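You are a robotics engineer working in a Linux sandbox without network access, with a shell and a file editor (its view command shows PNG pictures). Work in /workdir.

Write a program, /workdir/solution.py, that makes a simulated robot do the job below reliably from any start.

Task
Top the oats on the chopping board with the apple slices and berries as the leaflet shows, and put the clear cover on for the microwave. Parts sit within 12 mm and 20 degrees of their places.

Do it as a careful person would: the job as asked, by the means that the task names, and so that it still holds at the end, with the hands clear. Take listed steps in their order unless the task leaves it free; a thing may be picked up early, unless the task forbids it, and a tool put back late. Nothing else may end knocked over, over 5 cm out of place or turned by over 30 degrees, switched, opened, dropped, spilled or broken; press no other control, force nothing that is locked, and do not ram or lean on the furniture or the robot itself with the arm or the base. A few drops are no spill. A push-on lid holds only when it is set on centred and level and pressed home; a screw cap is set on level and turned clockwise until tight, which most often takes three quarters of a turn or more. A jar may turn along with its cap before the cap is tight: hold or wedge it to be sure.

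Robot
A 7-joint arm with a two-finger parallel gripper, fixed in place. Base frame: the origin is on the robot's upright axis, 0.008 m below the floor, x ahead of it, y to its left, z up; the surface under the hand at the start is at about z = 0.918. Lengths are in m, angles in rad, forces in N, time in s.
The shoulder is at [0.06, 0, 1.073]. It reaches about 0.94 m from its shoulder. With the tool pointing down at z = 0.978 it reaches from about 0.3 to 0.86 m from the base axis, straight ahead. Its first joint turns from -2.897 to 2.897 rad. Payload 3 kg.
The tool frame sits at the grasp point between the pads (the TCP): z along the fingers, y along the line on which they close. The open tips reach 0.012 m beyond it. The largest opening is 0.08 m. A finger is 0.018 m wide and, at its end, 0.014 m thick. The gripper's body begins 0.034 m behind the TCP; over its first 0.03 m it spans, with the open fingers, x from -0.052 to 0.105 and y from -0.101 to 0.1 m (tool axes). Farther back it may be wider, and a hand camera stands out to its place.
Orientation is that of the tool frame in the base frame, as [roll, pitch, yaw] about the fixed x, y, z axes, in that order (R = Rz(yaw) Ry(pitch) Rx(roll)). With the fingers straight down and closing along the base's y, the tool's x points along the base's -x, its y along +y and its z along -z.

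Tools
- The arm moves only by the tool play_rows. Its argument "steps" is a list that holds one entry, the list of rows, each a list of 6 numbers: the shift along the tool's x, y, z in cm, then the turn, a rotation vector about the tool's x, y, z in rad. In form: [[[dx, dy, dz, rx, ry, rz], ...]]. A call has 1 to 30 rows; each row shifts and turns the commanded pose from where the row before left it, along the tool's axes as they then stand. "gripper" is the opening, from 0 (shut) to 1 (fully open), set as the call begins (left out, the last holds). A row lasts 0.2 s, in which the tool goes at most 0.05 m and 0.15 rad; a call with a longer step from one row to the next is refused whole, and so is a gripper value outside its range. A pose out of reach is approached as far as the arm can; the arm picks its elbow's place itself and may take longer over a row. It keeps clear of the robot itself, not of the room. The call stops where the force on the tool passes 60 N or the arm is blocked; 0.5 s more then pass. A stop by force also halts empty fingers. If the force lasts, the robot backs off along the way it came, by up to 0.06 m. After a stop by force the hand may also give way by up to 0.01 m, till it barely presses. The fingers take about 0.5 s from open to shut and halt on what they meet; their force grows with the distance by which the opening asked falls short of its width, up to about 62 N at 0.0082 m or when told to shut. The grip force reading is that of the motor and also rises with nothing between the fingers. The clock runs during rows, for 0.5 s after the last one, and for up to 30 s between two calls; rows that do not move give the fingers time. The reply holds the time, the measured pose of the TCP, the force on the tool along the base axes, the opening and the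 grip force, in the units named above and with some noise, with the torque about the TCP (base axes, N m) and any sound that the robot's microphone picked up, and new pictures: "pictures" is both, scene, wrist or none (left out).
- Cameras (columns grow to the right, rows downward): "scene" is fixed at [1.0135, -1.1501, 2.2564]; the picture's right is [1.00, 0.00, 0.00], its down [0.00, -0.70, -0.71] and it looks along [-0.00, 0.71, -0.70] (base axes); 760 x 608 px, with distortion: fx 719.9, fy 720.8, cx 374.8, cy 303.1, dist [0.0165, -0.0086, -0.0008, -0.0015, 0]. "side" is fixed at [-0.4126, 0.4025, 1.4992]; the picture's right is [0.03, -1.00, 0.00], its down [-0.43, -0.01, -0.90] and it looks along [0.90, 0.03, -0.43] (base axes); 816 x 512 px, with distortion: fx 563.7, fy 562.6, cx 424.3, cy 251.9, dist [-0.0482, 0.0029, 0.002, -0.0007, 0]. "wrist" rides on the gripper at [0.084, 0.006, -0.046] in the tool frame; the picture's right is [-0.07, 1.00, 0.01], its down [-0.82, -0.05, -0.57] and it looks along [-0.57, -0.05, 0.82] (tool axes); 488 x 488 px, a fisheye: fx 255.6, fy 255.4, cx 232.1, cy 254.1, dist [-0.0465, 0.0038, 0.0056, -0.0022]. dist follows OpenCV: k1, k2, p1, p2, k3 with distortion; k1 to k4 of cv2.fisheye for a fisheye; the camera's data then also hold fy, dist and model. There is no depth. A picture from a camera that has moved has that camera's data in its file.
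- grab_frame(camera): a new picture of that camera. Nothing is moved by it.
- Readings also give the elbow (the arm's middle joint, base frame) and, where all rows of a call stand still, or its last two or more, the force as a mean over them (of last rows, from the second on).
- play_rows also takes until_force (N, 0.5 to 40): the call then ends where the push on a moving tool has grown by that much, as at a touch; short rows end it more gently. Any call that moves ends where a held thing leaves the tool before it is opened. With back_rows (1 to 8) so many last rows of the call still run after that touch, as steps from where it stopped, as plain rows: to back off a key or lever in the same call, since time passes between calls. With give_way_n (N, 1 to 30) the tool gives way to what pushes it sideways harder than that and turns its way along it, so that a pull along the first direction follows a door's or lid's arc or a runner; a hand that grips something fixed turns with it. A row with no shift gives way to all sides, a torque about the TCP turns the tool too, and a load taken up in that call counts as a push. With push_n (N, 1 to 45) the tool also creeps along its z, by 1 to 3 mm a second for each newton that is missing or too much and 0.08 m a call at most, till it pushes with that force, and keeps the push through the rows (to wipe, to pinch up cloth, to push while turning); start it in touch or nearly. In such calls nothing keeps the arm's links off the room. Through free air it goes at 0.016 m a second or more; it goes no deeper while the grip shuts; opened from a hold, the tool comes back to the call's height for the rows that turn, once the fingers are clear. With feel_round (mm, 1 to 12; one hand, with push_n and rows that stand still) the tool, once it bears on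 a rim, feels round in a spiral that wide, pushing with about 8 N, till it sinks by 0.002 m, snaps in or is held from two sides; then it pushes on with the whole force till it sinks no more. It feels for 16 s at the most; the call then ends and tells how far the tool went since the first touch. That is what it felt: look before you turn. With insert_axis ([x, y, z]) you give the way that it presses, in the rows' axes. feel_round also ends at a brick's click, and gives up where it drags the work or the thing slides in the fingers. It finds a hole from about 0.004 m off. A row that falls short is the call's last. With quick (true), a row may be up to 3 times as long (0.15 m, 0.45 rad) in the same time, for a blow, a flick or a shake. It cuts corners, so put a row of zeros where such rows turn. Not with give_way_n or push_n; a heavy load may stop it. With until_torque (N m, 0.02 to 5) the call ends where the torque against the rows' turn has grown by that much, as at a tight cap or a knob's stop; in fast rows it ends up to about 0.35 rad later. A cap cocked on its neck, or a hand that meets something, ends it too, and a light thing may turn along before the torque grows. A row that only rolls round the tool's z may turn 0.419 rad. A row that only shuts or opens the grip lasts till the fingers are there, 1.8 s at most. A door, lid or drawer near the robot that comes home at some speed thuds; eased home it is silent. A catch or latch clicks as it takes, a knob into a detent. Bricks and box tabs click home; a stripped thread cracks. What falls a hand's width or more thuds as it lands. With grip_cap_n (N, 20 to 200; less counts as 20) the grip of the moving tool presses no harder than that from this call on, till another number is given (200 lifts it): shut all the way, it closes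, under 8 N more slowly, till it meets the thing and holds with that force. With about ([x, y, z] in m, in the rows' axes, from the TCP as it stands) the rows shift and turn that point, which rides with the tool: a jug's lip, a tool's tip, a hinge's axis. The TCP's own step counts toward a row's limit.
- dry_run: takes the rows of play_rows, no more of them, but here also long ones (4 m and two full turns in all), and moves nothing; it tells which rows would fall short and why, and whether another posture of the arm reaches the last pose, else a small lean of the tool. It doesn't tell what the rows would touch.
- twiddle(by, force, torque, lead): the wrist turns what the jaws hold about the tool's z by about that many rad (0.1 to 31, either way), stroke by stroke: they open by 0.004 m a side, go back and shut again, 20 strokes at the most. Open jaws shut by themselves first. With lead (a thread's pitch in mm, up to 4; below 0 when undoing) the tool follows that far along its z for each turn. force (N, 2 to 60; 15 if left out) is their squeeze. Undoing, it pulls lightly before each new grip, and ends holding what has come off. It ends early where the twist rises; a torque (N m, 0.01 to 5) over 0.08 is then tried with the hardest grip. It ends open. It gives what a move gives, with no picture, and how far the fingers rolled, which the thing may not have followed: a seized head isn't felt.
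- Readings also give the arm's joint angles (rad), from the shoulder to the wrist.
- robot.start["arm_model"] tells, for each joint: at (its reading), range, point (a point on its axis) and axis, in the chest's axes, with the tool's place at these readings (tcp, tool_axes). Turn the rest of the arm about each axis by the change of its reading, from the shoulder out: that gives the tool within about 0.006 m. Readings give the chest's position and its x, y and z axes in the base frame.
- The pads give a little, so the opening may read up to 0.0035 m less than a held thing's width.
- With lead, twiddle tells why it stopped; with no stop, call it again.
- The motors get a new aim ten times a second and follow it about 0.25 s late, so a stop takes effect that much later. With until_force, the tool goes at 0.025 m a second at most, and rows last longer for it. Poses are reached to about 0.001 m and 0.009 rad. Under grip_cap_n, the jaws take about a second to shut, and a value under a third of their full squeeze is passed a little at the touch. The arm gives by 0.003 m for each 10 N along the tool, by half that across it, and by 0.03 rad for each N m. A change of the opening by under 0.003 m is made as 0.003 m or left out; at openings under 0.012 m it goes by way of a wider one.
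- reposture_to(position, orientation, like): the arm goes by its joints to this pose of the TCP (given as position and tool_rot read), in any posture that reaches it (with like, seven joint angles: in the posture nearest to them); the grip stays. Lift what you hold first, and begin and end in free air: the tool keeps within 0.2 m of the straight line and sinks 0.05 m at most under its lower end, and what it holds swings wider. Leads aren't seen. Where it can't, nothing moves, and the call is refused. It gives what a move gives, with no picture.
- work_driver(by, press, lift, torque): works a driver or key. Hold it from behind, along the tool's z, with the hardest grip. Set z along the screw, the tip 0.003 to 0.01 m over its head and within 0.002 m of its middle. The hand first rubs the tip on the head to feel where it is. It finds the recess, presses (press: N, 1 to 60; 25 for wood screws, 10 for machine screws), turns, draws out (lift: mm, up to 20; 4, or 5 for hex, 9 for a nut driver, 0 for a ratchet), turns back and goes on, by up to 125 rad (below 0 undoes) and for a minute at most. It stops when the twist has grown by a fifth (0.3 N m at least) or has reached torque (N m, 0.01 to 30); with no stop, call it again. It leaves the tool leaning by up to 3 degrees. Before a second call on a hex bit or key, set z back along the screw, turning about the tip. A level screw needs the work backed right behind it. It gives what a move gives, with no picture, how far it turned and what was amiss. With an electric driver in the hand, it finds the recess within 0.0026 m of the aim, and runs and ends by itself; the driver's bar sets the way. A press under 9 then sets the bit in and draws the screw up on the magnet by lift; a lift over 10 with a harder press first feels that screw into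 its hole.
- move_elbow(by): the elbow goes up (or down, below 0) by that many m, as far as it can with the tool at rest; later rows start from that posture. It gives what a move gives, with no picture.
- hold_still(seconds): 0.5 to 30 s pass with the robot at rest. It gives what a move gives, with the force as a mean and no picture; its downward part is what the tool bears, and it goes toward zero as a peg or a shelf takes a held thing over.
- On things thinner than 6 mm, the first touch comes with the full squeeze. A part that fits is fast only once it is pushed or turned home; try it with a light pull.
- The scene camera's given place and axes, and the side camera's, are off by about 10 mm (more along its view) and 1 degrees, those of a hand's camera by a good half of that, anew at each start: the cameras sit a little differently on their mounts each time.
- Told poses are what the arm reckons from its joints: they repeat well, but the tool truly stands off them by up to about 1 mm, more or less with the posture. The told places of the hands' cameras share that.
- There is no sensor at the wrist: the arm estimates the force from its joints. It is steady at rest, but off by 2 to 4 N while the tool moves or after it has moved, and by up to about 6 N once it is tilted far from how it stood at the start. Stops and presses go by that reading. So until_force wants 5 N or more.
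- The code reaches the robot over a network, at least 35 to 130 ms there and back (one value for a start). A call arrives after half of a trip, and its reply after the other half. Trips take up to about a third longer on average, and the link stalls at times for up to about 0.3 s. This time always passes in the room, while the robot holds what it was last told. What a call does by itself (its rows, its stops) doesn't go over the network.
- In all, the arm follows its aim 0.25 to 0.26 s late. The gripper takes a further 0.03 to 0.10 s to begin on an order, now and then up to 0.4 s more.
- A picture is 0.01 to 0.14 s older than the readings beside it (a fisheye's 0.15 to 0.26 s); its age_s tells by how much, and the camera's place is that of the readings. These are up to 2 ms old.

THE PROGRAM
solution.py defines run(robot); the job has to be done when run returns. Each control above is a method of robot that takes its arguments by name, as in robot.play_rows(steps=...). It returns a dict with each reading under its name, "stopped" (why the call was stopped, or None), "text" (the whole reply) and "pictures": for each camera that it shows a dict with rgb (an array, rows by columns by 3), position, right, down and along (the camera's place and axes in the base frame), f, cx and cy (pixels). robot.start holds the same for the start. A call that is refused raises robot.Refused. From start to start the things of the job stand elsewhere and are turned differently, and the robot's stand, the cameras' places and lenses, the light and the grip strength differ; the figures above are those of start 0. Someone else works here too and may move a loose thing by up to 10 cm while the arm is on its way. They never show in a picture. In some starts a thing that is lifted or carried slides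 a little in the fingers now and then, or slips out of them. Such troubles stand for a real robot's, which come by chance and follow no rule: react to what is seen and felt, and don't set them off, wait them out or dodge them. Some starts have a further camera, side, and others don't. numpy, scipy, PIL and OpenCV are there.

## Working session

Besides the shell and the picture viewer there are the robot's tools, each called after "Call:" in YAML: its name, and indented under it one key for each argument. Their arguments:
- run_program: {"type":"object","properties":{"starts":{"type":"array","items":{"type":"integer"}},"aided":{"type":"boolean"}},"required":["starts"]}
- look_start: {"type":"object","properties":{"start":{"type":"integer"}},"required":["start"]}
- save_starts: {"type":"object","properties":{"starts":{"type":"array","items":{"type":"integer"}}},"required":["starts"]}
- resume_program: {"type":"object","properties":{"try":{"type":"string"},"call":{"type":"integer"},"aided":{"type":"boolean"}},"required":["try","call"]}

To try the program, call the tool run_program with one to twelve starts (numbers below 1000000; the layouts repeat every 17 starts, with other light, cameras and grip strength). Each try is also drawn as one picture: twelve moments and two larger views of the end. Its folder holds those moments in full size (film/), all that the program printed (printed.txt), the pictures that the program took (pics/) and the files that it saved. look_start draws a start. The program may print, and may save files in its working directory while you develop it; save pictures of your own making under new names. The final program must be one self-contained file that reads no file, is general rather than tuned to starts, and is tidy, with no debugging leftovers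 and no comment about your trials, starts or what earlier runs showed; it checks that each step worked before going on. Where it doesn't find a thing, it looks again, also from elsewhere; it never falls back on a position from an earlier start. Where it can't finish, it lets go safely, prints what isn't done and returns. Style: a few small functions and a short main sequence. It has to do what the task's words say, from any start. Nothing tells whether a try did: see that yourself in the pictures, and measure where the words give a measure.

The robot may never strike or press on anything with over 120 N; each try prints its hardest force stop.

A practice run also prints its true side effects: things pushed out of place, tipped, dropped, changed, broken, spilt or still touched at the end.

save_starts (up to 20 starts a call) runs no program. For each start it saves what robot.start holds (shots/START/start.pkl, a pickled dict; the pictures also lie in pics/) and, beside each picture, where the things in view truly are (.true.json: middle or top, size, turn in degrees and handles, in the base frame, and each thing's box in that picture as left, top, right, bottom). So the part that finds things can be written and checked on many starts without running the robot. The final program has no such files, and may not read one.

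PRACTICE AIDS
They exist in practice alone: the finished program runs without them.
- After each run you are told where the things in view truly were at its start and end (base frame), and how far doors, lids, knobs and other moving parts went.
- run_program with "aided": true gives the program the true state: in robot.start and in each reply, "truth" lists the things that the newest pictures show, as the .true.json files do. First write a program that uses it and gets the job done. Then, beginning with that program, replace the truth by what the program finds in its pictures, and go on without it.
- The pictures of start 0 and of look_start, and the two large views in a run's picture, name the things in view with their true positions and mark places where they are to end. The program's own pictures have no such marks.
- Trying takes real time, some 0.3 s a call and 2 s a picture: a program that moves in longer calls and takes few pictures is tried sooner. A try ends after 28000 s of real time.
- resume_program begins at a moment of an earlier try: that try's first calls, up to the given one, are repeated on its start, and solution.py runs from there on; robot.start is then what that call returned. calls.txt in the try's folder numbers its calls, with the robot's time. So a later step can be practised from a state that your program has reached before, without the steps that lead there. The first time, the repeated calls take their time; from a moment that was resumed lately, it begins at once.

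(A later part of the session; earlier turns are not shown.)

```bash
cd /workdir && cat src/f_arm* src/g_kitchen*
```

```text
# ---------------------------------------------------------------- arm

class Mishap(Exception):
    """Something is not as expected, and it is time for a new look."""


@dataclass
class Pose:
    place: np.ndarray
    axes: np.ndarray

    def moved(self, shift):
        return Pose(self.place + shift, self.axes)

    def at_height(self, z):
        return self.moved((z - self.place[2]) * UP)

    @property
    def lifted(self):
        return self.moved(0.02 * UP)

    @property
    def hover(self):
        return self.lifted.moved(-0.065 * self.axes[:, 2])


def tool_axes(heading, pitch=0.0, roll=0.0):
    """Fingers down with the camera toward heading; pitch raises the camera's side."""
    return Rotation.from_euler("ZYX", [heading, -pitch, np.pi + roll]).as_matrix()


def wrist_turn(pose):
    """The tool's heading, counted from the way to the shoulder within the last joint's range."""
    heading = np.arctan2(pose.axes[1, 0] + pose.axes[0, 1], pose.axes[0, 0] - pose.axes[1, 1])
    return wrap(heading - bearing(SHOULDER - pose.place), -0.75 * np.pi)


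def strain(pose):
    """0 for an easy pose, growing toward the ends of the arm's reach and of its wrist's turn."""
    along = pose.axes[:, 2]
    flange = pose.place - 0.207 * along - SHOULDER
    reach = np.hypot(flange @ along, np.linalg.norm(np.cross(flange, along)) - 0.088)
    excess = np.maximum([(reach - 0.67) / 0.046, (abs(wrist_turn(pose) - np.pi / 4) - 2.4) / 0.35], 0)
    return np.inf if excess.max() > 1 else 0.3 * (excess ** 2).sum()


def path(stops, step=0.045, turn_step=0.13):
    """Poses along straight lines through the stops; the wrist turns the way its joint allows."""
    poses = stops[:1]
    for ends in zip(stops, stops[1:]):
        headings = [wrist_turn(end) + bearing(end.place - SHOULDER) + np.pi for end in ends]
        start, end = (np.r_[end.place, Rotation.from_matrix(end.axes @ tool_axes(heading).T).as_rotvec(), heading]
                      for end, heading in zip(ends, headings))
        shift, tilt, twist = map(np.linalg.norm, np.split(end - start, [3, 6]))
        count = int(max(shift / step, (tilt + twist) / turn_step)) + 1
        poses += [Pose(x[:3], turn(x[3:6]) @ tool_axes(x[6])) for x in np.linspace(start, end, count + 1)[1:]]
    return poses


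def rows_along(poses):
    return [np.r_[100 * (b.place - a.place) @ a.axes, Rotation.from_matrix(a.axes.T @ b.axes).as_rotvec()].tolist()
            for a, b in zip(poses, poses[1:])]


def block(*ranges):
    return np.array(list(itertools.product(*(np.linspace(*r) for r in ranges)))) / 1000


FINGER = np.r_[block((-9, 9, 5), (0, 14, 4), (2, 12, 2)), block((-9, 9, 2), (0, 26, 3), (-28, -10, 3))]
BODY = np.r_[block((-22, 22, 4), (-101, 101, 15), (-34, -34, 1)), block((-32, 32, 2), (-103, 103, 13), (-95, -50, 3)),
             block((-53, -53, 1), (-27, 27, 4), (-88, -45, 3)),
             circle(0.055, -0.14, 12), circle(0.065, -0.2, 12), circle(0.065, -0.28, 12)]
CAMERA = np.r_[block((-55, 12, 6), (-22, 22, 4), (8, 8, 1)), block((30, 30, 1), (-22, 22, 4), (-30, -8, 2))]  # from its lens


class Arm:
    def __init__(self, robot):
        self.robot, self.state = robot, robot.start
        self.lens = (robot.start["pictures"]["wrist"]["position"] - self.pose.place) @ self.pose.axes

    @property
    def pose(self):
        return Pose(np.array(self.state["position"]), Rotation.from_euler("xyz", self.state["tool_rot"]).as_matrix())

    @property
    def opening(self):
        return self.state["grip_width"]

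    @property
    def holds(self):
        return self.state["grasp_force"] > 0.5 and self.opening > 0.001

    def hand(self, opening):
        """Points on the hand, in the tool's axes."""
        finger = FINGER + [0, opening / 2, 0]
        return np.r_[finger, finger * [1, -1, 1], BODY, CAMERA + self.lens]

    def play(self, rows=([0.0] * 6,), **options):
        self.state = self.robot.play_rows(steps=[list(rows)], **options)

    def go(self, *stops, **options):
        """Move through the stops; False if something stopped the arm."""
        for stop in stops:
            for _ in range(5):
                rows = rows_along(path([self.pose, stop]))
                self.play(rows[:30], **options)
                why = self.state["stopped"]
                if why and not ("left the tool" in why and self.holds):
                    return False
                if len(rows) <= 30 and not why:
                    break
        return True

    def reaches(self, *stops):
        rows = rows_along(path([self.pose, *stops], 0.4, 1.2))
        try:
            return "would fall short" not in self.robot.dry_run(steps=[rows])["text"]
        except self.robot.Refused:
            return False

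    def grip(self, opening, force=200):
        self.play(gripper=float(np.clip(opening / 0.08, 0, 1)), grip_cap_n=force)

    def pinch(self, width):
        """Take a soft berry: shut by the shortest stroke, each time a little further, till it is just felt."""
        stroke = 0.003
        for opening in width - np.arange(0.0005, 0.004, 0.001):
            self.grip(opening + 2 * stroke + 0.001)
            self.grip(opening + stroke)
            self.grip(self.opening - stroke)
            if self.state["grasp_force"] > 0.9:
                break

    def look(self):
        self.play(pictures="wrist")
        return View(self.state["pictures"]["wrist"], self.pose.place, self.pose.axes)

    def with_lens_at(self, place, heading, pitch):
        axes = tool_axes(heading, pitch)
        return Pose(place - axes @ self.lens, axes)


# ---------------------------------------------------------------- looking and getting about

STOCK = {RASPBERRY: 1, SLICE: 3, BLACKBERRY: 3}
CLEARLY_SEEN = {SLICE: 0.55, ON_SKIN: 0.55, RASPBERRY: 0.5, BLACKBERRY: 0.5, BOWL: 0.42, COVER: 0.4}


def outward(place):
    return bearing(place - SHOULDER) - 0.1


def tightness(room):
    return np.where(room < 0.2, np.inf, np.maximum(1 - room, 0) ** 2)


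def find_board(arm):
    views = []
    for azimuths in ((0.1, 0.6, 1.1), (1.5, 0.85, 0.35, -0.4), (-0.9, -1.4)):
        for index, azimuth in enumerate(azimuths):
            lens = SHOULDER + 0.42 * direction(azimuth) + 0.25 * UP
            arm.go(arm.with_lens_at(lens, azimuth + np.pi, (0.1, 0.3)[index % 2]))
            views.append(arm.look())
        board, contrast = spot_board(views)
        if contrast > 0.45:
            return board, views
    raise Mishap("the chopping board was not found")


def survey_views(arm, board, jitter=0.0):
    """Pictures from along the board's near side, back along its far side and over its middle."""
    back = wrap(board[3] + np.pi / 2, bearing(board) - np.pi / 2)
    back -= np.pi * (back > bearing(board) + np.pi / 2)
    stations = [(right, -0.15, back + np.pi, pitch) for right, pitch in ((-0.26, 0.5), (-0.085, 0), (0.085, 0.5), (0.26, 0))]
    stations += [(right, 0.12, None, 0.6) for right in (0.28, 0.14, 0, -0.14, -0.28)]
    stations += [(-0.1, 0, back - np.pi / 2, 0.2), (0.2, 0, back + np.pi, 0.1)]
    views = []
    for right, far, heading, pitch in stations:
        right += RNG.uniform(-jitter, jitter)
        lens = board[:3] + right * direction(back - np.pi / 2) + far * direction(back) + 0.236 * UP
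        arm.go(arm.with_lens_at(lens, outward(lens) if heading is None else heading, pitch))
        views.append(arm.look())
    return views


class Kitchen:
    """What is known of the work place, and the looks and moves that rest on it."""

    def __init__(self, arm):
        self.arm = arm
        self.bowl = self.cover = self.held = None
        self.load = np.zeros((0, 3))  # the held thing's hull in the tool's axes
        self.fruit, self.false_leads = [], []
        self.board, views = find_board(arm)
        views += survey_views(arm, self.board)
        self.counter = Counter(views, self.board)
        self.first_views = views

    @property
    def things(self):
        return [thing for thing in (self.bowl, self.cover, *self.fruit) if thing and thing is not self.held]

    def in_bowl(self, thing):
        return thing.kind not in (BOWL, COVER) and span(thing.place - self.bowl.place) < 0.064

    def beside_bowl(self, thing):
        return thing in self.fruit and not self.in_bowl(thing)

    def crowding(self, poses, points, but=()):
        """For each pose, the cost of coming so near to things with these points of the tool."""
        points = np.array([pose.place + points @ pose.axes.T for pose in poses])
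        rooms = self.counter.rooms(points) + [thing.room(points) for thing in self.things if thing not in but]
        return tightness(np.min(rooms, axis=2)).sum(0)

    def in_free_air(self, poses):
        points = np.r_[self.arm.hand(self.arm.opening), self.load]
        return self.crowding([pose.moved(-0.01 * UP) for pose in poses], points) == 0

    def route(self, start, goal):
        """The stops of the lowest way to the goal that passes over everything."""
        for z in self.counter.z + np.arange(0.11, 0.36, 0.02):
            stops = [pose.at_height(max(z, pose.place[2])) for pose in (start, goal)]
            if self.in_free_air(path(stops, 0.02)).all():
                break
        return [stop for stop, end in zip(stops, (start, goal)) if stop.place[2] > end.place[2] + 0.001] + [goal]

    def travel(self, goal):
        if not self.arm.go(*self.route(self.arm.pose, goal)):
            raise Mishap(self.arm.state["stopped"])

    def look_round(self, thing):
        """Three pictures from over a thing."""
        views = []
        for shift in circle(0.055, 0.165, 3) @ turn(RNG.uniform(0, 2.1) * UP):
            lens = thing.place + shift
            poses, costs = [], []
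            for back, rise, heading, pitch in itertools.product((0, 0.05, 0.1), (0, 0.04, 0.08), range(12), (0.3, 0)):
                place = lens - back * direction(outward(lens)) + rise * UP
                poses.append(self.arm.with_lens_at(place, heading * np.pi / 6, pitch))
                twist = abs(wrist_turn(poses[-1]) - wrist_turn(self.arm.pose))
                costs.append(strain(poses[-1]) + 10 * (back + rise) + 0.1 * twist - 0.3 * pitch)
            self.travel(next((poses[i] for i in np.argsort(costs) if self.in_free_air([poses[i]])), self.arm.pose))
            views.append(self.arm.look())
        return views

    def past_bowl(self, views):
        return [view.without(self.bowl.hull) for view in views]

    def measure(self, views, thing):
        """Fit a thing closely; one that is nearly level on its support is taken to be just that."""
        floor = self.bowl.place[2] - OATS_DEPTH if self.in_bowl(thing) else self.counter.support(thing.place)
        rest = floor + thing.kind.height
        if not thing.kind.ball:
            thing = fit(views, thing, (0.01, 0.005, 0.003, 0.0015) if thing.kind is BOWL else (0.004, 0.002, 0.001))
            if span(thing.lean) > (0.07 if thing.kind is BOWL else 0.2) or abs(thing.place[2] - rest) > 0.006:
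                return thing
        level = Thing(thing.kind, np.r_[thing.place[:2], rest], thing.yaw)
        return fit(views, level, (0.002, 0.0015), free=False)

    def find_fruit(self, views, spots, wanted, least):
        found = []
        for kind, count in wanted.items():
            leads = search(views, kind, spots, 0.005, count + 4) if count else []
            for lead in leads:
                lead.quality -= 0.15 * sum(span(lead.place - place) < 0.015 for place in self.false_leads)
            for lead in sorted(leads, key=quality, reverse=True):
                if count and lead.quality > least[lead.kind] and apart(lead, found):
                    found.append(lead)
                    count -= 1
        return found

    def survey(self):
        """Find the bowl, the cover and all the fruit anew."""
        counter, arm = self.counter, self.arm
        if not self.first_views:
            arm.go(arm.pose.at_height(max(counter.z + 0.17, arm.pose.place[2])))
            self.travel(Pose(counter.board + 0.2 * UP - 0.1 * direction(counter.ahead), tool_axes(counter.ahead + np.pi)))
        views, self.first_views = self.first_views or survey_views(arm, self.board, 0.03), None
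        counter.sweep(views)
        self.bowl = search(views, BOWL, counter.spots(0.14, 0.012), 0.012, 3)[0]
        self.cover = search(views, COVER, counter.spots(0.16, 0.005), 0.005, 4)[0]
        self.fruit = []
        counter.chart(self.things)
        self.inspect_bowl()
        spots = counter.spots(0.2, 0.005)
        spots = spots[(span(spots - self.bowl.place) > 0.064) & (span(spots - self.cover.place) > COVER_RADIUS)]
        missing = {kind: count - sum(f.kind.name == kind.name for f in self.fruit) for kind, count in STOCK.items()}
        least = {kind: level - 0.15 for kind, level in CLEARLY_SEEN.items()}
        self.fruit += self.find_fruit(self.past_bowl(views), spots, missing, least)
        counter.chart(self.things)

    def inspect(self, thing):
        """Measure a thing from close by; returns the pictures."""
        views = self.look_round(thing)
        kind = SLICE if thing.kind in SLICES else thing.kind
        cell = 0.008 if kind is BOWL else 0.004
        clear = self.past_bowl(views) if self.beside_bowl(thing) else views
        spots = level_grid(thing.place - kind.height * UP, 0, 5 * cell, 5 * cell, cell).reshape(-1, 3)
        seen = self.measure(clear, search(clear, kind, spots, cell, 1 + kind.ball)[0])
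        if seen.quality < CLEARLY_SEEN[seen.kind]:
            self.false_leads.append(thing.place)
            raise Mishap(f"the {kind.name} is not where it was seen")
        vars(thing).update(vars(seen))
        return views

    def inspect_bowl(self):
        """Measure the bowl and the fruit in it."""
        views = self.inspect(self.bowl)
        spots = level_grid(-OATS_DEPTH * UP, 0, 0.06, 0.06, 0.004).reshape(-1, 3)
        spots = self.bowl.place + spots[span(spots) < 0.06] @ self.bowl.axes.T
        found = [self.measure(views, lead) for lead in self.find_fruit(views, spots, STOCK, CLEARLY_SEEN)]
        self.fruit = [thing for thing in self.fruit if not self.in_bowl(thing)] + found

    def glance(self, thing):
        """Whether one picture from here shows the thing still in its place."""
        views = [self.arm.look()]
        if self.beside_bowl(thing):
            views = self.past_bowl(views)
        seen = fit(views, thing, (0.002, 0.0015), free=False)
        return seen.quality > 0.2 and span(seen.place - thing.place) < (0.008 if thing.kind is BOWL else 0.005)
```

```bash
cd /workdir && cat src/h_handle* src/i_job*; cat dev.py mk.sh
```

```text
# ---------------------------------------------------------------- handling

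ALL_ROUND = np.arange(24) * np.pi / 12
# Heading, width and cost: across a slice, or by its ends, square or askew.
SLICE_GRIPS = [(half + heading, width, cost) for half in (0, np.pi) for heading, width, cost in
               ((0, 0.018, 0), (np.pi / 2, 0.046, 0), (1.25, 0.044, 0.4), (1.89, 0.044, 0.4), (1.0, 0.041, 1), (2.14, 0.041, 1))]


@dataclass
class Grasp:
    pose: Pose
    width: float  # of the thing between the pads
    slack: float  # how much wider the jaws come in
    cost: float

    @property
    def opening(self):
        return self.width + self.slack


@dataclass
class Goal:
    place: np.ndarray
    axes: np.ndarray
    cost: float = 0.0


def ways_to_take(thing):
    kind = thing.kind
    if kind is COVER:
        for heading in ALL_ROUND:
            yield Grasp(Pose(thing.place - 0.005 * UP, thing.axes @ tool_axes(heading)), 0.028, 0.02, 0)
    elif kind is BOWL:
        for angle, side in itertools.product(ALL_ROUND, (1, -1)):
            rim = thing.axes @ (0.0735 * direction(angle) + 0.002 * UP)
            pose = Pose(thing.place + rim, thing.axes @ tool_axes(angle + side * np.pi / 2, 0, 0.2 * side))
            yield Grasp(pose, 0.004, 0.018, 2 + 100 * rim[2])
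    else:
        grips = [(heading, 2 * kind.radius, 0) for heading in ALL_ROUND] if kind.ball else SLICE_GRIPS
        lifts = (0.004, 0.0065) if kind.ball else (0.007, 0.01, 0.013)
        for (heading, width, awkward), pitch in itertools.product(grips, np.arange(-3, 7) * 0.15):
            axes = thing.axes @ tool_axes(heading, pitch)
            corner = 0.009 * abs(np.sin(pitch)) + 0.012 * (np.cos(pitch) - 1)
            for lift, aside, slack in itertools.product(lifts, (0, -0.0035, 0.0035), (0.013, 0.006)):
                cost = awkward + 0.4 * abs(pitch) + 60 * (lift - lifts[0] + abs(aside)) + 0.3 * (slack < 0.01)
                yield Grasp(Pose(thing.place + (lift + corner) * UP + aside * axes[:, 0], axes), width, slack, cost)


def pose_costs(kitchen, poses, opening, but):
    """What it costs to go down to each of these poses; the things in but do not count."""
    costs = np.array([strain(pose) + strain(pose.hover) / 2 for pose in poses])
    for share in (0, 0.4, 0.7):
        possible = np.flatnonzero(np.isfinite(costs))
        if len(possible):
            on_the_way = [poses[i].moved(share * (poses[i].hover.place - poses[i].place)) for i in possible]
            costs[possible] += kitchen.crowding(on_the_way, kitchen.arm.hand(opening), but)
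    return costs


def ranked_grasps(kitchen, thing, but=()):
    grasps = list(ways_to_take(thing))
    for opening in {grasp.opening for grasp in grasps}:
        alike = [grasp for grasp in grasps if grasp.opening == opening]
        for grasp, cost in zip(alike, pose_costs(kitchen, [grasp.pose for grasp in alike], opening, [thing, *but])):
            grasp.cost += cost + 0.01 * abs(wrist_turn(grasp.pose) - np.pi / 4)
    return sorted((grasp for grasp in grasps if np.isfinite(grasp.cost)), key=lambda grasp: grasp.cost)


def ranked_releases(kitchen, thing, grasp, goals):
    """(cost, tool pose) of the best few ways to set down the grasped thing at one of the goals."""
    in_tool = (thing.place - grasp.pose.place) @ grasp.pose.axes
    holds = [(thing.axes.T @ grasp.pose.axes, 0)]
    if thing.kind.ball and span(grasp.pose.axes[:, 2]) > 0.1:
        holds.append((tool_axes(0), 1))
    options = [(goal.cost + cost, Pose(goal.place - goal.axes @ axes @ in_tool, goal.axes @ axes))
               for axes, cost in holds for goal in goals]
    costs = pose_costs(kitchen, [pose for _, pose in options], grasp.width + 0.003, [thing])
    costs += [cost + 0.01 * abs(wrist_turn(pose) - wrist_turn(grasp.pose)) for cost, pose in options]
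    return [(costs[i], options[i][1]) for i in np.argsort(costs)[:3] if np.isfinite(costs[i])]


def plan(kitchen, thing, goals):
    """The best grasp and release within the arm's reach, or None."""
    options, tried = [], []
    for grasp in ranked_grasps(kitchen, thing):
        if len(options) > 8 and grasp.cost + min(goal.cost for goal in goals) > min(option[0] for option in options):
            break
        in_tool = np.round([UP, thing.place - grasp.pose.place] @ grasp.pose.axes, 4).tolist()
        if not thing.kind.ball or tried.count(in_tool) < 2:
            tried.append(in_tool)
            options += [(grasp.cost + cost, grasp, pose) for cost, pose in ranked_releases(kitchen, thing, grasp, goals)]
    for _, grasp, release in sorted(options, key=lambda option: option[0])[:20]:
        if kitchen.arm.reaches(grasp.pose.hover, grasp.pose, grasp.pose.hover, release.hover, release):
            return grasp, release
    return None


def descend(arm, pose, force=7):
    """Go down to a pose gently; returns how far above it the hand was stopped."""
    arm.go(pose.lifted, pose, until_force=force)
    return np.linalg.norm(arm.pose.place - pose.place)


def back_off(kitchen, opening):
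    arm = kitchen.arm
    arm.grip(opening)
    kitchen.held, kitchen.load = None, np.zeros((0, 3))
    arm.go(arm.pose.lifted, arm.pose.hover)


def take(kitchen, thing, grasp):
    arm, opening = kitchen.arm, grasp.opening
    arm.grip(opening)
    kitchen.travel(grasp.pose.hover)
    if not kitchen.glance(thing):
        raise Mishap(f"the {thing.kind.name} is no longer where it was")
    if descend(arm, grasp.pose) < 0.003:
        if thing.kind.ball:
            arm.pinch(grasp.width)
        else:
            arm.grip(0, 60 if thing.kind is BOWL else 20)
    if not arm.holds or abs(arm.opening - grasp.width) > 0.006:
        back_off(kitchen, opening)
        kitchen.false_leads.append(thing.place)
        raise Mishap(f"the {thing.kind.name} was not gripped")
    kitchen.held, kitchen.load = thing, (thing.hull - arm.pose.place) @ arm.pose.axes


def set_down(kitchen, thing, grasp, release, goals):
    """Bring the held thing to its place; where that fails, measure the bowl again and replan."""
    arm = kitchen.arm
    for _ in range(4):
        kitchen.travel(release.hover)
        at_bowl = thing is not kitchen.bowl and span(release.place - kitchen.bowl.place) < BOWL_RADIUS
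        if not at_bowl or kitchen.glance(kitchen.bowl):
            if descend(arm, release) < 0.006 or not arm.holds:
                return
            arm.go(arm.pose.lifted, release.hover)
        if thing is not kitchen.bowl:
            kitchen.inspect_bowl()
        _, release = (ranked_releases(kitchen, thing, grasp, goals()) or [(0, release)])[0]
    raise Mishap(f"the {thing.kind.name} could not be set down")


def carry(kitchen, thing, goals):
    """Move a thing to one of the goals(); False if the hand has no way to do that."""
    planned = plan(kitchen, thing, goals())
    if not planned:
        return False
    (grasp, release), arm = planned, kitchen.arm
    try:
        take(kitchen, thing, grasp)
        if not arm.go(grasp.pose.lifted, grasp.pose.hover):
            raise Mishap(arm.state["stopped"])
        set_down(kitchen, thing, grasp, release, goals)
    except Mishap:
        if arm.holds:
            kitchen.travel(grasp.pose.hover)
            descend(arm, grasp.pose)
        raise
    finally:
        if kitchen.held:
            thing.place = arm.pose.place + arm.pose.axes @ grasp.pose.axes.T @ (thing.place - grasp.pose.place)
            back_off(kitchen, grasp.width + (0.003 if thing.kind.ball else 0.007))
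    return True


def free_goals(kitchen, thing):
    """Roomy places on the board, for a slice to be laid flat or a thing to be out of the way."""
    counter, kind = kitchen.counter, thing.kind
    spots = counter.grid(*counter.board_half - 0.035, 0.01).reshape(-1, 3)
    others = [other for other in kitchen.things if other is not thing and not kitchen.in_bowl(other)]
    gaps = np.array([counter.leeway(spots)] + [span(spots - other.place) - other.kind.radius for other in others])
    costs = 3 * tightness((gaps - kind.radius + 0.01) / 0.09).sum(0) + span(spots - thing.place)
    rolls = {-1.5: 0, 1.5: 0, -1.15: 0.3, 1.15: 0.3, 0: 2} if kind is ON_SKIN else {0: 0}
    goals = []
    for _ in range(3):
        best = costs.argmin()
        for yaw, roll in itertools.product(ALL_ROUND[::3], rolls):
            place = spots[best] + (kind.height + (0.003 if roll else 0.001)) * UP
            goals.append(Goal(place, turn(yaw * UP) @ turn([roll, 0, 0]), costs[best] + rolls[roll]))
        costs[span(spots - spots[best]) < 0.05] = np.inf
    return goals


def set_aside(kitchen, thing):
    return carry(kitchen, thing, lambda: free_goals(kitchen, thing))


def bowl_goal(kitchen, urgent=None):
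    """A better place for the bowl, if it does not stand firmly or keeps the hand from some fruit."""
    counter, bowl = kitchen.counter, kitchen.bowl
    loose = [thing for thing in kitchen.things if thing is not bowl and not kitchen.in_bowl(thing)]
    spots = counter.grid(*counter.board_half - 0.03, 0.015).reshape(-1, 3) + BOWL_HEIGHT * UP
    spots = np.r_[[bowl.place], spots[span(spots - bowl.place) < 0.13]]
    costs = 1.2 + 15 * span(spots - bowl.place) + 30 * np.maximum(0.045 - counter.inset(spots), 0)
    costs[0] = 9 * (span(bowl.lean) > 0 or counter.inset(bowl.place) < 0.02)
    for thing in loose:
        nearest = span(np.linspace(np.broadcast_to(bowl.place, spots.shape), spots, 8) - thing.place).min(0)
        costs[nearest < min(0.07 + thing.kind.radius, nearest[0])] = np.inf
        if thing.kind is not COVER:
            grasps = ranked_grasps(kitchen, thing, [bowl, *kitchen.fruit])
            grasps = grasps[::len(grasps) // 150 + 1]
            costs += [min(grasp_cost_beside(kitchen.arm, grasps, Thing(BOWL, spot)), 20 if thing is urgent else 4)
                      for spot in spots]
    return Goal(spots[costs.argmin()], turn(bowl.yaw * UP)) if costs.argmin() else None


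def grasp_cost_beside(arm, grasps, bowl):
    least = np.inf
    for grasp in itertools.takewhile(lambda grasp: grasp.cost < least, grasps):
        room = bowl.room(grasp.pose.place + arm.hand(grasp.opening) @ grasp.pose.axes.T).min()
        least = min(least, grasp.cost + 1.5 * tightness(room))
    return least


def slide_bowl(kitchen, goal):
    """Pinch the bowl's rim, bring it level with the board and slide it to the goal."""
    arm, bowl = kitchen.arm, kitchen.bowl
    planned = plan(kitchen, bowl, [goal])
    if not planned:
        raise Mishap("the hand cannot get at the bowl")
    grasp, release = planned
    take(kitchen, bowl, grasp)
    arm.go(release.moved((bowl.place - goal.place) * [1, 1, 0] + 0.002 * UP), release.moved(0.002 * UP), until_force=20)
    arm.go(arm.pose.moved(-0.002 * UP))
    back_off(kitchen, grasp.opening)
    bowl.place = goal.place


def clear_way(kitchen, thing):
    """Move the neighbour that keeps the hand from a thing."""
    near = [other for other in kitchen.things if other is not thing and span(other.place - thing.place) < 0.13 + other.kind.radius]
    gains = [min([grasp.cost for grasp in ranked_grasps(kitchen, thing, [other])] + [9 + span(other.place - thing.place) - other.kind.radius])
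             for other in near]
    for other in (near[i] for i in np.argsort(gains)):
        if other is kitchen.bowl:
            goal = bowl_goal(kitchen, thing)
            if goal:
                return slide_bowl(kitchen, goal)
        elif kitchen.in_bowl(other) == kitchen.in_bowl(thing):
            kitchen.inspect(other)
            if set_aside(kitchen, other):
                return None
    raise Mishap(f"the hand cannot get at the {thing.kind.name}")


# ---------------------------------------------------------------- the job

# The leaflet's steps: kind, distance from the bowl's middle, angle from the way the reader faces.
# Slices lie along their radius, with the skin to the anticlockwise side.
THIRD = 2 * np.pi / 3
LEAFLET = ([(SLICE, 0.041, k * THIRD) for k in range(3)] + [(RASPBERRY, 0.0, -0.14)]
           + [(BLACKBERRY, 0.044, (k + 0.5) * THIRD) for k in range(3)])
COVER_SEAT = COVER_HEIGHT - 0.009  # the knob's top over the rim
MOST_MOVES = 20


def shown(kitchen, step):
    """A fruit as the leaflet shows it."""
    kind, radius, angle = step
    angle += kitchen.counter.ahead
    return Thing(kind, kitchen.bowl.place + radius * direction(angle) + (kind.height - OATS_DEPTH) * UP, angle)


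def sits_as(fruit, model):
    turned = not fruit.kind.ball and np.hypot(wrap(fruit.yaw - model.yaw), span(fruit.lean)) > 0.22
    return fruit.kind is model.kind and np.linalg.norm(fruit.place - model.place) < 0.008 and not turned


def topping_goals(model):
    """A fruit's place, and as second best a little beside or above it."""
    if not model.kind.ball:
        return [Goal(model.place + drop * UP, model.axes, 150 * drop) for drop in (0.001, 0.004)]
    shifts = [0.001 * UP, *circle(0.0035, 0.001, 6) @ model.axes.T, 0.012 * UP, 0.015 * UP]
    return [Goal(model.place + shift, turn((model.yaw + yaw) * UP), 100 * span(shift) + 150 * shift[2])
            for yaw, shift in itertools.product(ALL_ROUND, shifts)]


def serve(kitchen, step):
    """Make one move toward having this step's fruit in its place."""
    models = [shown(kitchen, other) for other in LEAFLET]
    spare = [fruit for fruit in kitchen.fruit
             if fruit.kind.name == step[0].name and not any(sits_as(fruit, model) for model in models)]
    if not spare:
        raise Mishap(f"no {step[0].name} was found")
    fruit = min(spare, key=lambda fruit: min([grasp.cost for grasp in ranked_grasps(kitchen, fruit)] + [3]) - fruit.quality - 5 * kitchen.in_bowl(fruit))
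    if not kitchen.in_bowl(fruit):
        kitchen.inspect(fruit)
    if fruit.kind is not step[0] or not carry(kitchen, fruit, lambda: topping_goals(shown(kitchen, step))):
        if not set_aside(kitchen, fruit):
            clear_way(kitchen, fruit)
    kitchen.inspect_bowl()


def covered(kitchen):
    miss = kitchen.cover.place - kitchen.bowl.place - COVER_SEAT * UP
    return span(miss) < 0.006 and abs(miss[2]) < 0.004


def put_cover_on(kitchen):
    def goals():
        seat = kitchen.bowl.place + COVER_SEAT * UP
        return [Goal(seat, turn(yaw * UP)) for yaw in np.arange(12) * np.pi / 6]

    kitchen.inspect(kitchen.cover)
    if not carry(kitchen, kitchen.cover, goals):
        clear_way(kitchen, kitchen.cover)
    kitchen.inspect(kitchen.cover)


def open_steps(kitchen):
    return [step for step in LEAFLET if not any(sits_as(fruit, shown(kitchen, step)) for fruit in kitchen.fruit)]


def next_move(kitchen):
    steps = open_steps(kitchen)
    better = kitchen.bowl_unsettled and bowl_goal(kitchen)
    kitchen.bowl_unsettled = bool(better)
    if better:
        slide_bowl(kitchen, better)
        kitchen.inspect_bowl()
    elif steps:
        serve(kitchen, steps[0])
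    else:
        put_cover_on(kitchen)


def run(robot):
    arm = Arm(robot)
    try:
        kitchen = Kitchen(arm)
    except Mishap as mishap:
        print(f"Nothing is done: {mishap}.")
        return
    known = False
    for _ in range(MOST_MOVES):
        try:
            if not known:
                kitchen.survey()
                kitchen.bowl_unsettled = True
            known = True
            if covered(kitchen):
                break
            next_move(kitchen)
        except (Mishap, robot.Refused) as mishap:
            print(f"Looking again: {mishap}.")
            known = False
    left = [step[0].name for step in open_steps(kitchen)] + ["cover"] * (not covered(kitchen))
    print(f"Not in place: {', '.join(left)}." if left else "The oats are topped and covered.")


# ======== development wrapper
import pickle, sys, traceback
_LOG=[]; _T={'truth':[], 'all':[]}
np.set_printoptions(suppress=True,precision=4,linewidth=200)
_N={'bowl':'oat bowl','cover':'microwave cover'}
def _d(t):
    s=f"{t.kind.name[:5]}{'(skin)' if t.kind is ON_SKIN else ''} {t.place.round(4)} y{np.degrees(t.yaw):.0f} l{np.degrees(span(t.lean)):.0f} q{t.quality:.2f}"
    c=[x for x in _T['truth'] if x['name']==_N.get(t.kind.name,t.kind.name)]
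    if c:
        x=min(c,key=lambda x:span(x['centre']-t.place)); p=t.place-(t.axes[:,2]*t.kind.height/2 if t.kind in (BOWL,COVER) else 0)
        s+=f" err{((p-x['centre'])*1000).round(1)} tilt{x.get('tilt')}"
    return s
def _p(p):
    e=np.degrees(Rotation.from_matrix(p.axes).as_euler('ZYX')); return f"{p.place.round(4)} h{e[0]:.0f} p{-e[1]:.0f} r{np.degrees(wrap(np.radians(e[2])-np.pi)):.0f} w{np.degrees(wrist_turn(p)):.0f}"
def _wrap(obj,name,after):
    f=getattr(obj,name) if obj else globals()[name]
    def g(*a,**k):
        r=f(*a,**k); after(r,*a,**k); return r
    setattr(obj,name,g) if obj else globals().__setitem__(name,g)
_T['n']=0
def _play(r,arm,rows=None,**k):
    s=arm.state; _T['n']+=1
    if s.get('truth') and 'pictures' in k: _T['truth']=s['truth']
    if s['stopped']: print('  STOP',_T['n'],s['stopped'],s['position'],s['force'],s['grip_width'],s['grasp_force'])
    if 'gripper' in k: print(f"  g{k['gripper']*80:.1f}>{s['grip_width']*1000:.1f}@{s['grasp_force']}",end='')
_wrap(Arm,'play',_play)
def _look(r,arm):
    _LOG.append(dict(tag=[f.name for f in traceback.extract_stack() if f.name not in('g','_look')][-3:],pic=arm.state['pictures']['wrist'],p=arm.pose.place,R=arm.pose.axes,truth=arm.state.get('truth'),w=arm.opening,n=_T['n'],t=arm.state['time'],f=arm.state['grasp_force']))
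_wrap(Arm,'look',_look)
def _reach(r,arm,*s):
    _T['n']+=1
    if not r: print('  unreachable',_p(s[1]),_p(s[-1]))
_wrap(Arm,'reaches',_reach)
_wrap(Kitchen,'measure',lambda r,k,v,t: print(f'\n  m{len(_LOG)}',_d(r),end=''))
_wrap(Kitchen,'survey',lambda r,k: print('\nSURVEY',_T['n'],round(k.counter.z,4),round(np.degrees(k.counter.ahead)),*['\n   '+_d(t).split(' err')[0] for t in k.things]))
_fit=fit
def _keep(r,*a,**k): _T['fit']=r
_wrap(None,'fit',_keep)
_wrap(Kitchen,'glance',lambda r,k,t,*a: print(f'\n  glance{len(_LOG)}',r if not isinstance(r,float) else round(r*1000,1),_d(_T['fit']),'grip',k.arm.opening,k.arm.state['grasp_force']))
_wrap(None,'plan',lambda r,k,t,g: print('\nPLAN',_T['n'],'t',k.arm.state['time'],t.kind.name,r and f"{_p(r[0].pose)} wd{r[0].width} sl{r[0].slack} c{r[0].cost:.2f} -> {_p(r[1])}"))
_wrap(None,'descend',lambda r,arm,p,*a: print('  down',((arm.pose.place-p.place)*1000).round(1),arm.state['force'],end=''))
_run=run
def run(robot):
    out=sys.stdout; sys.stdout=open('log.txt','w')
    try: _run(robot)
    except Exception: traceback.print_exc(file=sys.stdout)
    finally:
        sys.stdout.close(); sys.stdout=out; pickle.dump(dict(L=_LOG,fix=View.mount_error),open('log.pkl','wb'))
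    import re
    print(' / '.join(re.findall(r'(?:Looking again|Not in place|Nothing is|The oats are|\w*Error).*',open('log.txt').read()))[-700:])
cd /workdir; if [ "$1" = final ]; then cat src/*.py > solution.py; else cat src/*.py dev.py > solution.py; fi; python3 -c "import solution"; wc -l solution.py
```

```bash
cd /workdir && ls runs | tail -12; cat ev.py lib.py common.py ed.py; python3 ev.py 015
```

```text
010_start13
011_start13
012_start0
013_start0
014_start1
014_start13
015_start11
015_start14
015_start16
015_start5
015_start6
015_start7
"""judge aided runs from the last truth in their logs"""
import sys,glob,pickle,numpy as np,re
def judge(T,ahead):
    g=lambda n:[t for t in T if t['name']==n]; b=np.array(g('oat bowl')[0]['centre']); out=[]; ok=True
    for n,r,a,z in [('apple slice',.039,k*120,.0275) for k in range(3)]+[('raspberry',0,0,.03)]+[('blackberry',.044,60+k*120,.0305) for k in range(3)]+[('microwave cover',0,0,.0575)]:
        a+=ahead; p=b+[r*np.cos(np.radians(a)),r*np.sin(np.radians(a)),z]; t=min(g(n) or [dict(centre=b*0,yaw=0)],key=lambda t:np.linalg.norm(t['centre']-p))
        e=np.linalg.norm(t['centre']-p)*1000; y=(t['yaw']-a+180)%360-180 if 'slice' in n else 0; tl=t.get('tilt') or 0
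        ok&=e<12 and abs(y)<20 and ('berry' in n or tl<10) and ('cover' not in n or abs(t['centre'][2]-p[2])<.003)
        out.append(f"{n[0]}{e:.0f}"+(f"/{y:.0f}d" if abs(y)>3 else '')+(f"/t{tl}" if tl else ''))
    return ('OK  ' if ok else 'FAIL ')+' '.join(out)
if __name__=='__main__':
  for d in sorted(glob.glob(f'runs/{sys.argv[1]}_*'),key=lambda d:int(re.findall(r'start(\d+)',d)[0])):
    L=pickle.load(open(d+'/log.pkl','rb'))['L']; txt=open(d+'/log.txt').read()
    ahead=[t['yaw']+90 for l in L for t in l['truth'] or [] if t['name']=='leaflet']
    print(d[9:],judge(L[-1]['truth'],ahead[0]) if ahead else '','| pinch',' '.join(re.findall(r'g(?:1\d|2[012])\.\d>(\d+\.\d@(?:[1-9]\d*\.\d))',txt)),'|',''.join(x[0] for x in re.findall(r'PLAN \d+ t \S+ (\w+)',txt.replace('bowl','Obowl'))),'stops',txt.count('STOP'),'unreach',txt.count('unreach'))
from common import *
import glob,time,sys
exec(''.join(open(f).read() for f in sorted(glob.glob('/workdir/src/*.py'))))
def vs(D,idx):
    return [View(D['L'][i]['pic'],D['L'][i]['p'],D['L'][i]['R']) for i in idx]
np.set_printoptions(suppress=True,precision=3,linewidth=200)
show=lambda M: np.clip(np.nan_to_num(np.exp(M)-8),0,255).astype(np.uint8)
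KIND={'apple slice':SLICE,'raspberry':RASPBERRY,'blackberry':BLACKBERRY,'oat bowl':BOWL,'microwave cover':COVER}
def true_thing(t):
    k=KIND[t['name']]; p=np.array(t['centre']); tl=t.get('tilt',0) or 0
    if k is SLICE and tl>60: k=ON_SKIN
    if k in (BOWL,COVER): p[2]+=k.height/2
    return Thing(k,p,np.radians(t['yaw'])),tl
class FakeArm(Arm):
    def __init__(s): s.state=dict(position=[.4,.4,1.1],tool_rot=[np.pi,0,np.pi],grip_width=.03,grasp_force=0); s.lens=np.array([.09,0,-.045])
    def reaches(s,*a): return True
def fake(s):
    import os
    D=data(s); k=Kitchen.__new__(Kitchen); k.arm=FakeArm(); k.held=None; k.load=np.zeros((0,3)); k.false_leads=[]
    f=f'/workdir/data/counter{s}.pkl'; k.counter=Counter.__new__(Counter)
    if not os.path.exists(f):
        View.mount_error=np.zeros(6); V=vs(D,range(14)); C=Counter(V,spot_board(V[:3])[0]); C.sweep(V); pickle.dump(vars(C),open(f,'wb'))
    vars(k.counter).update(pickle.load(open(f,'rb'))); View.mount_error=D['fix']
    T=[true_thing(t)[0] for t in D['S'] if t['name'] in KIND]
    k.bowl=[t for t in T if t.kind is BOWL][0]; k.cover=[t for t in T if t.kind is COVER][0]; k.fruit=[t for t in T if t.kind not in (BOWL,COVER)]
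    return k,D
def pp(p):
    e=np.degrees(Rotation.from_matrix(p.axes).as_euler('ZYX')); return f"z{p.place[2]:.4f} h{e[0]:.0f} p{-e[1]:.0f} w{np.degrees(wrist_turn(p)):.0f}"
def why(k,t):
    best=[]
    for g in ways_to_take(t):
        P=np.array([g.pose.place+u*(g.pose.hover.place-g.pose.place)+k.arm.hand(g.width+g.slack)@g.pose.axes.T for u in (0,.4,.7)]).reshape(1,-1,3)
        r=[x.min() for x in k.counter.rooms(P)+[x.room(P) for x in k.things if x is not t]]; r=np.r_[r[:5],min(r[5:])]
        if np.isfinite(strain(g.pose)+strain(g.pose.hover)): best.append((r.min(),pp(g.pose)[8:],g.width,tuple(np.minimum(r,9).round(1).tolist())))
    lf=-((t.place-k.counter.leaflet_foot)@direction(k.counter.ahead))
    return f"\n      {t.kind.name} r{span(t.place-SHOULDER):.3f} inset{k.counter.inset(t.place):.3f} bowl{span(t.place-k.bowl.place):.3f} leaf{lf:.3f} {max(best)[1:] if best else 'unreach'}\n"
import pickle,json,numpy as np
def load(i):
    d=pickle.load(open(f'/workdir/shots/{i}/start.pkl','rb'))
    T={}
    for c in d['pictures']:
        for t in json.load(open(f'/workdir/shots/{i}/pics/000_{c}.true.json'))['things']:
            T[(t['name'],tuple(t['centre']))]=t
    return d,[T[k] for k in sorted(T)]
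import cv2
def mont(ims,name,cols=3,scale=1,labels=None):
    ims=[cv2.resize(m,None,fx=scale,fy=scale,interpolation=cv2.INTER_CUBIC if scale>1 else cv2.INTER_AREA) if scale!=1 else m.copy() for m in ims]
    ims=[np.ascontiguousarray(m if m.ndim==3 else np.dstack([m]*3)) for m in ims]
    if labels is not None:
        for m,l in zip(ims,labels): cv2.putText(m,str(l),(3,14),0,.5,(0,255,255),1)
    H=max(m.shape[0] for m in ims);W=max(m.shape[1] for m in ims)
    ims=[np.pad(m,((0,H-m.shape[0]),(0,W-m.shape[1]),(0,0))) for m in ims]
    while len(ims)%cols: ims.append(ims[0]*0)
    cv2.imwrite(f'/workdir/v/{name}.png',np.vstack([np.hstack(ims[i:i+cols]) for i in range(0,len(ims),cols)])[...,::-1])
ALL=list(range(17))+[24,31,33]
def data(s):
    D=pickle.load(open(f'/workdir/data/{s}.pkl','rb')); D['get']=lambda n:[t for t in D['S'] if t['name']==n]; return D
def edit(f,*pairs):
    s=open(f).read()
    for a,b in pairs:
        assert a in s,(f,a)
        s=s.replace(a,b)
    open(f,'w').write(s)
def between(f,a,b,new):
    s=open(f).read(); i=s.index(a); j=s.index(b,i) if b else len(s); open(f,'w').write(s[:i]+new+s[j:])
start5 OK  a2 a1 a3 r4 b1 b1 b2 m0 | pinch 21.0@1.0 19.9@3.7 19.9@3.8 21.3@1.6 | Oaaaaarbbbbc stops 0 unreach 0
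start6 OK  a2 a1 a4 r4/t129 b1/t90 b2 b2 m1 | pinch 19.1@2.9 21.0@3.5 21.2@1.5 21.4@1.0 | OaOaaaaaaaaarbbbc stops 1 unreach 0
start7 FAIL a3 a5/-180d/t180 a2 r4 b1 b1 b3 m3 | pinch 19.4@3.0 18.0@5.6 21.1@1.3 17.7@5.4 19.0@1.7 19.0@1.1 | aaaaaarbbbbbc stops 2 unreach 0
start11 FAIL a5/-6d a5/-5d a67/114d r251 b166/t129 b103/t129 b141/t129 m180 | pinch  | OaaaOaaaOaa stops 0 unreach 0
start14 FAIL a3 a1 a2 r1157 b1 b76 b76 m217/t8 | pinch 20.2@1.3 21.2@2.3 21.2@1.2 | Oaaaaaaarrcrbbbbb stops 3 unreach 0
start16 FAIL a143/8d a98/-104d/t21 a90/128d r281/t129 b117 b185 b180 m256 | pinch  | OOOOOOOOOOOOaaaO stops 0 unreach 0
```

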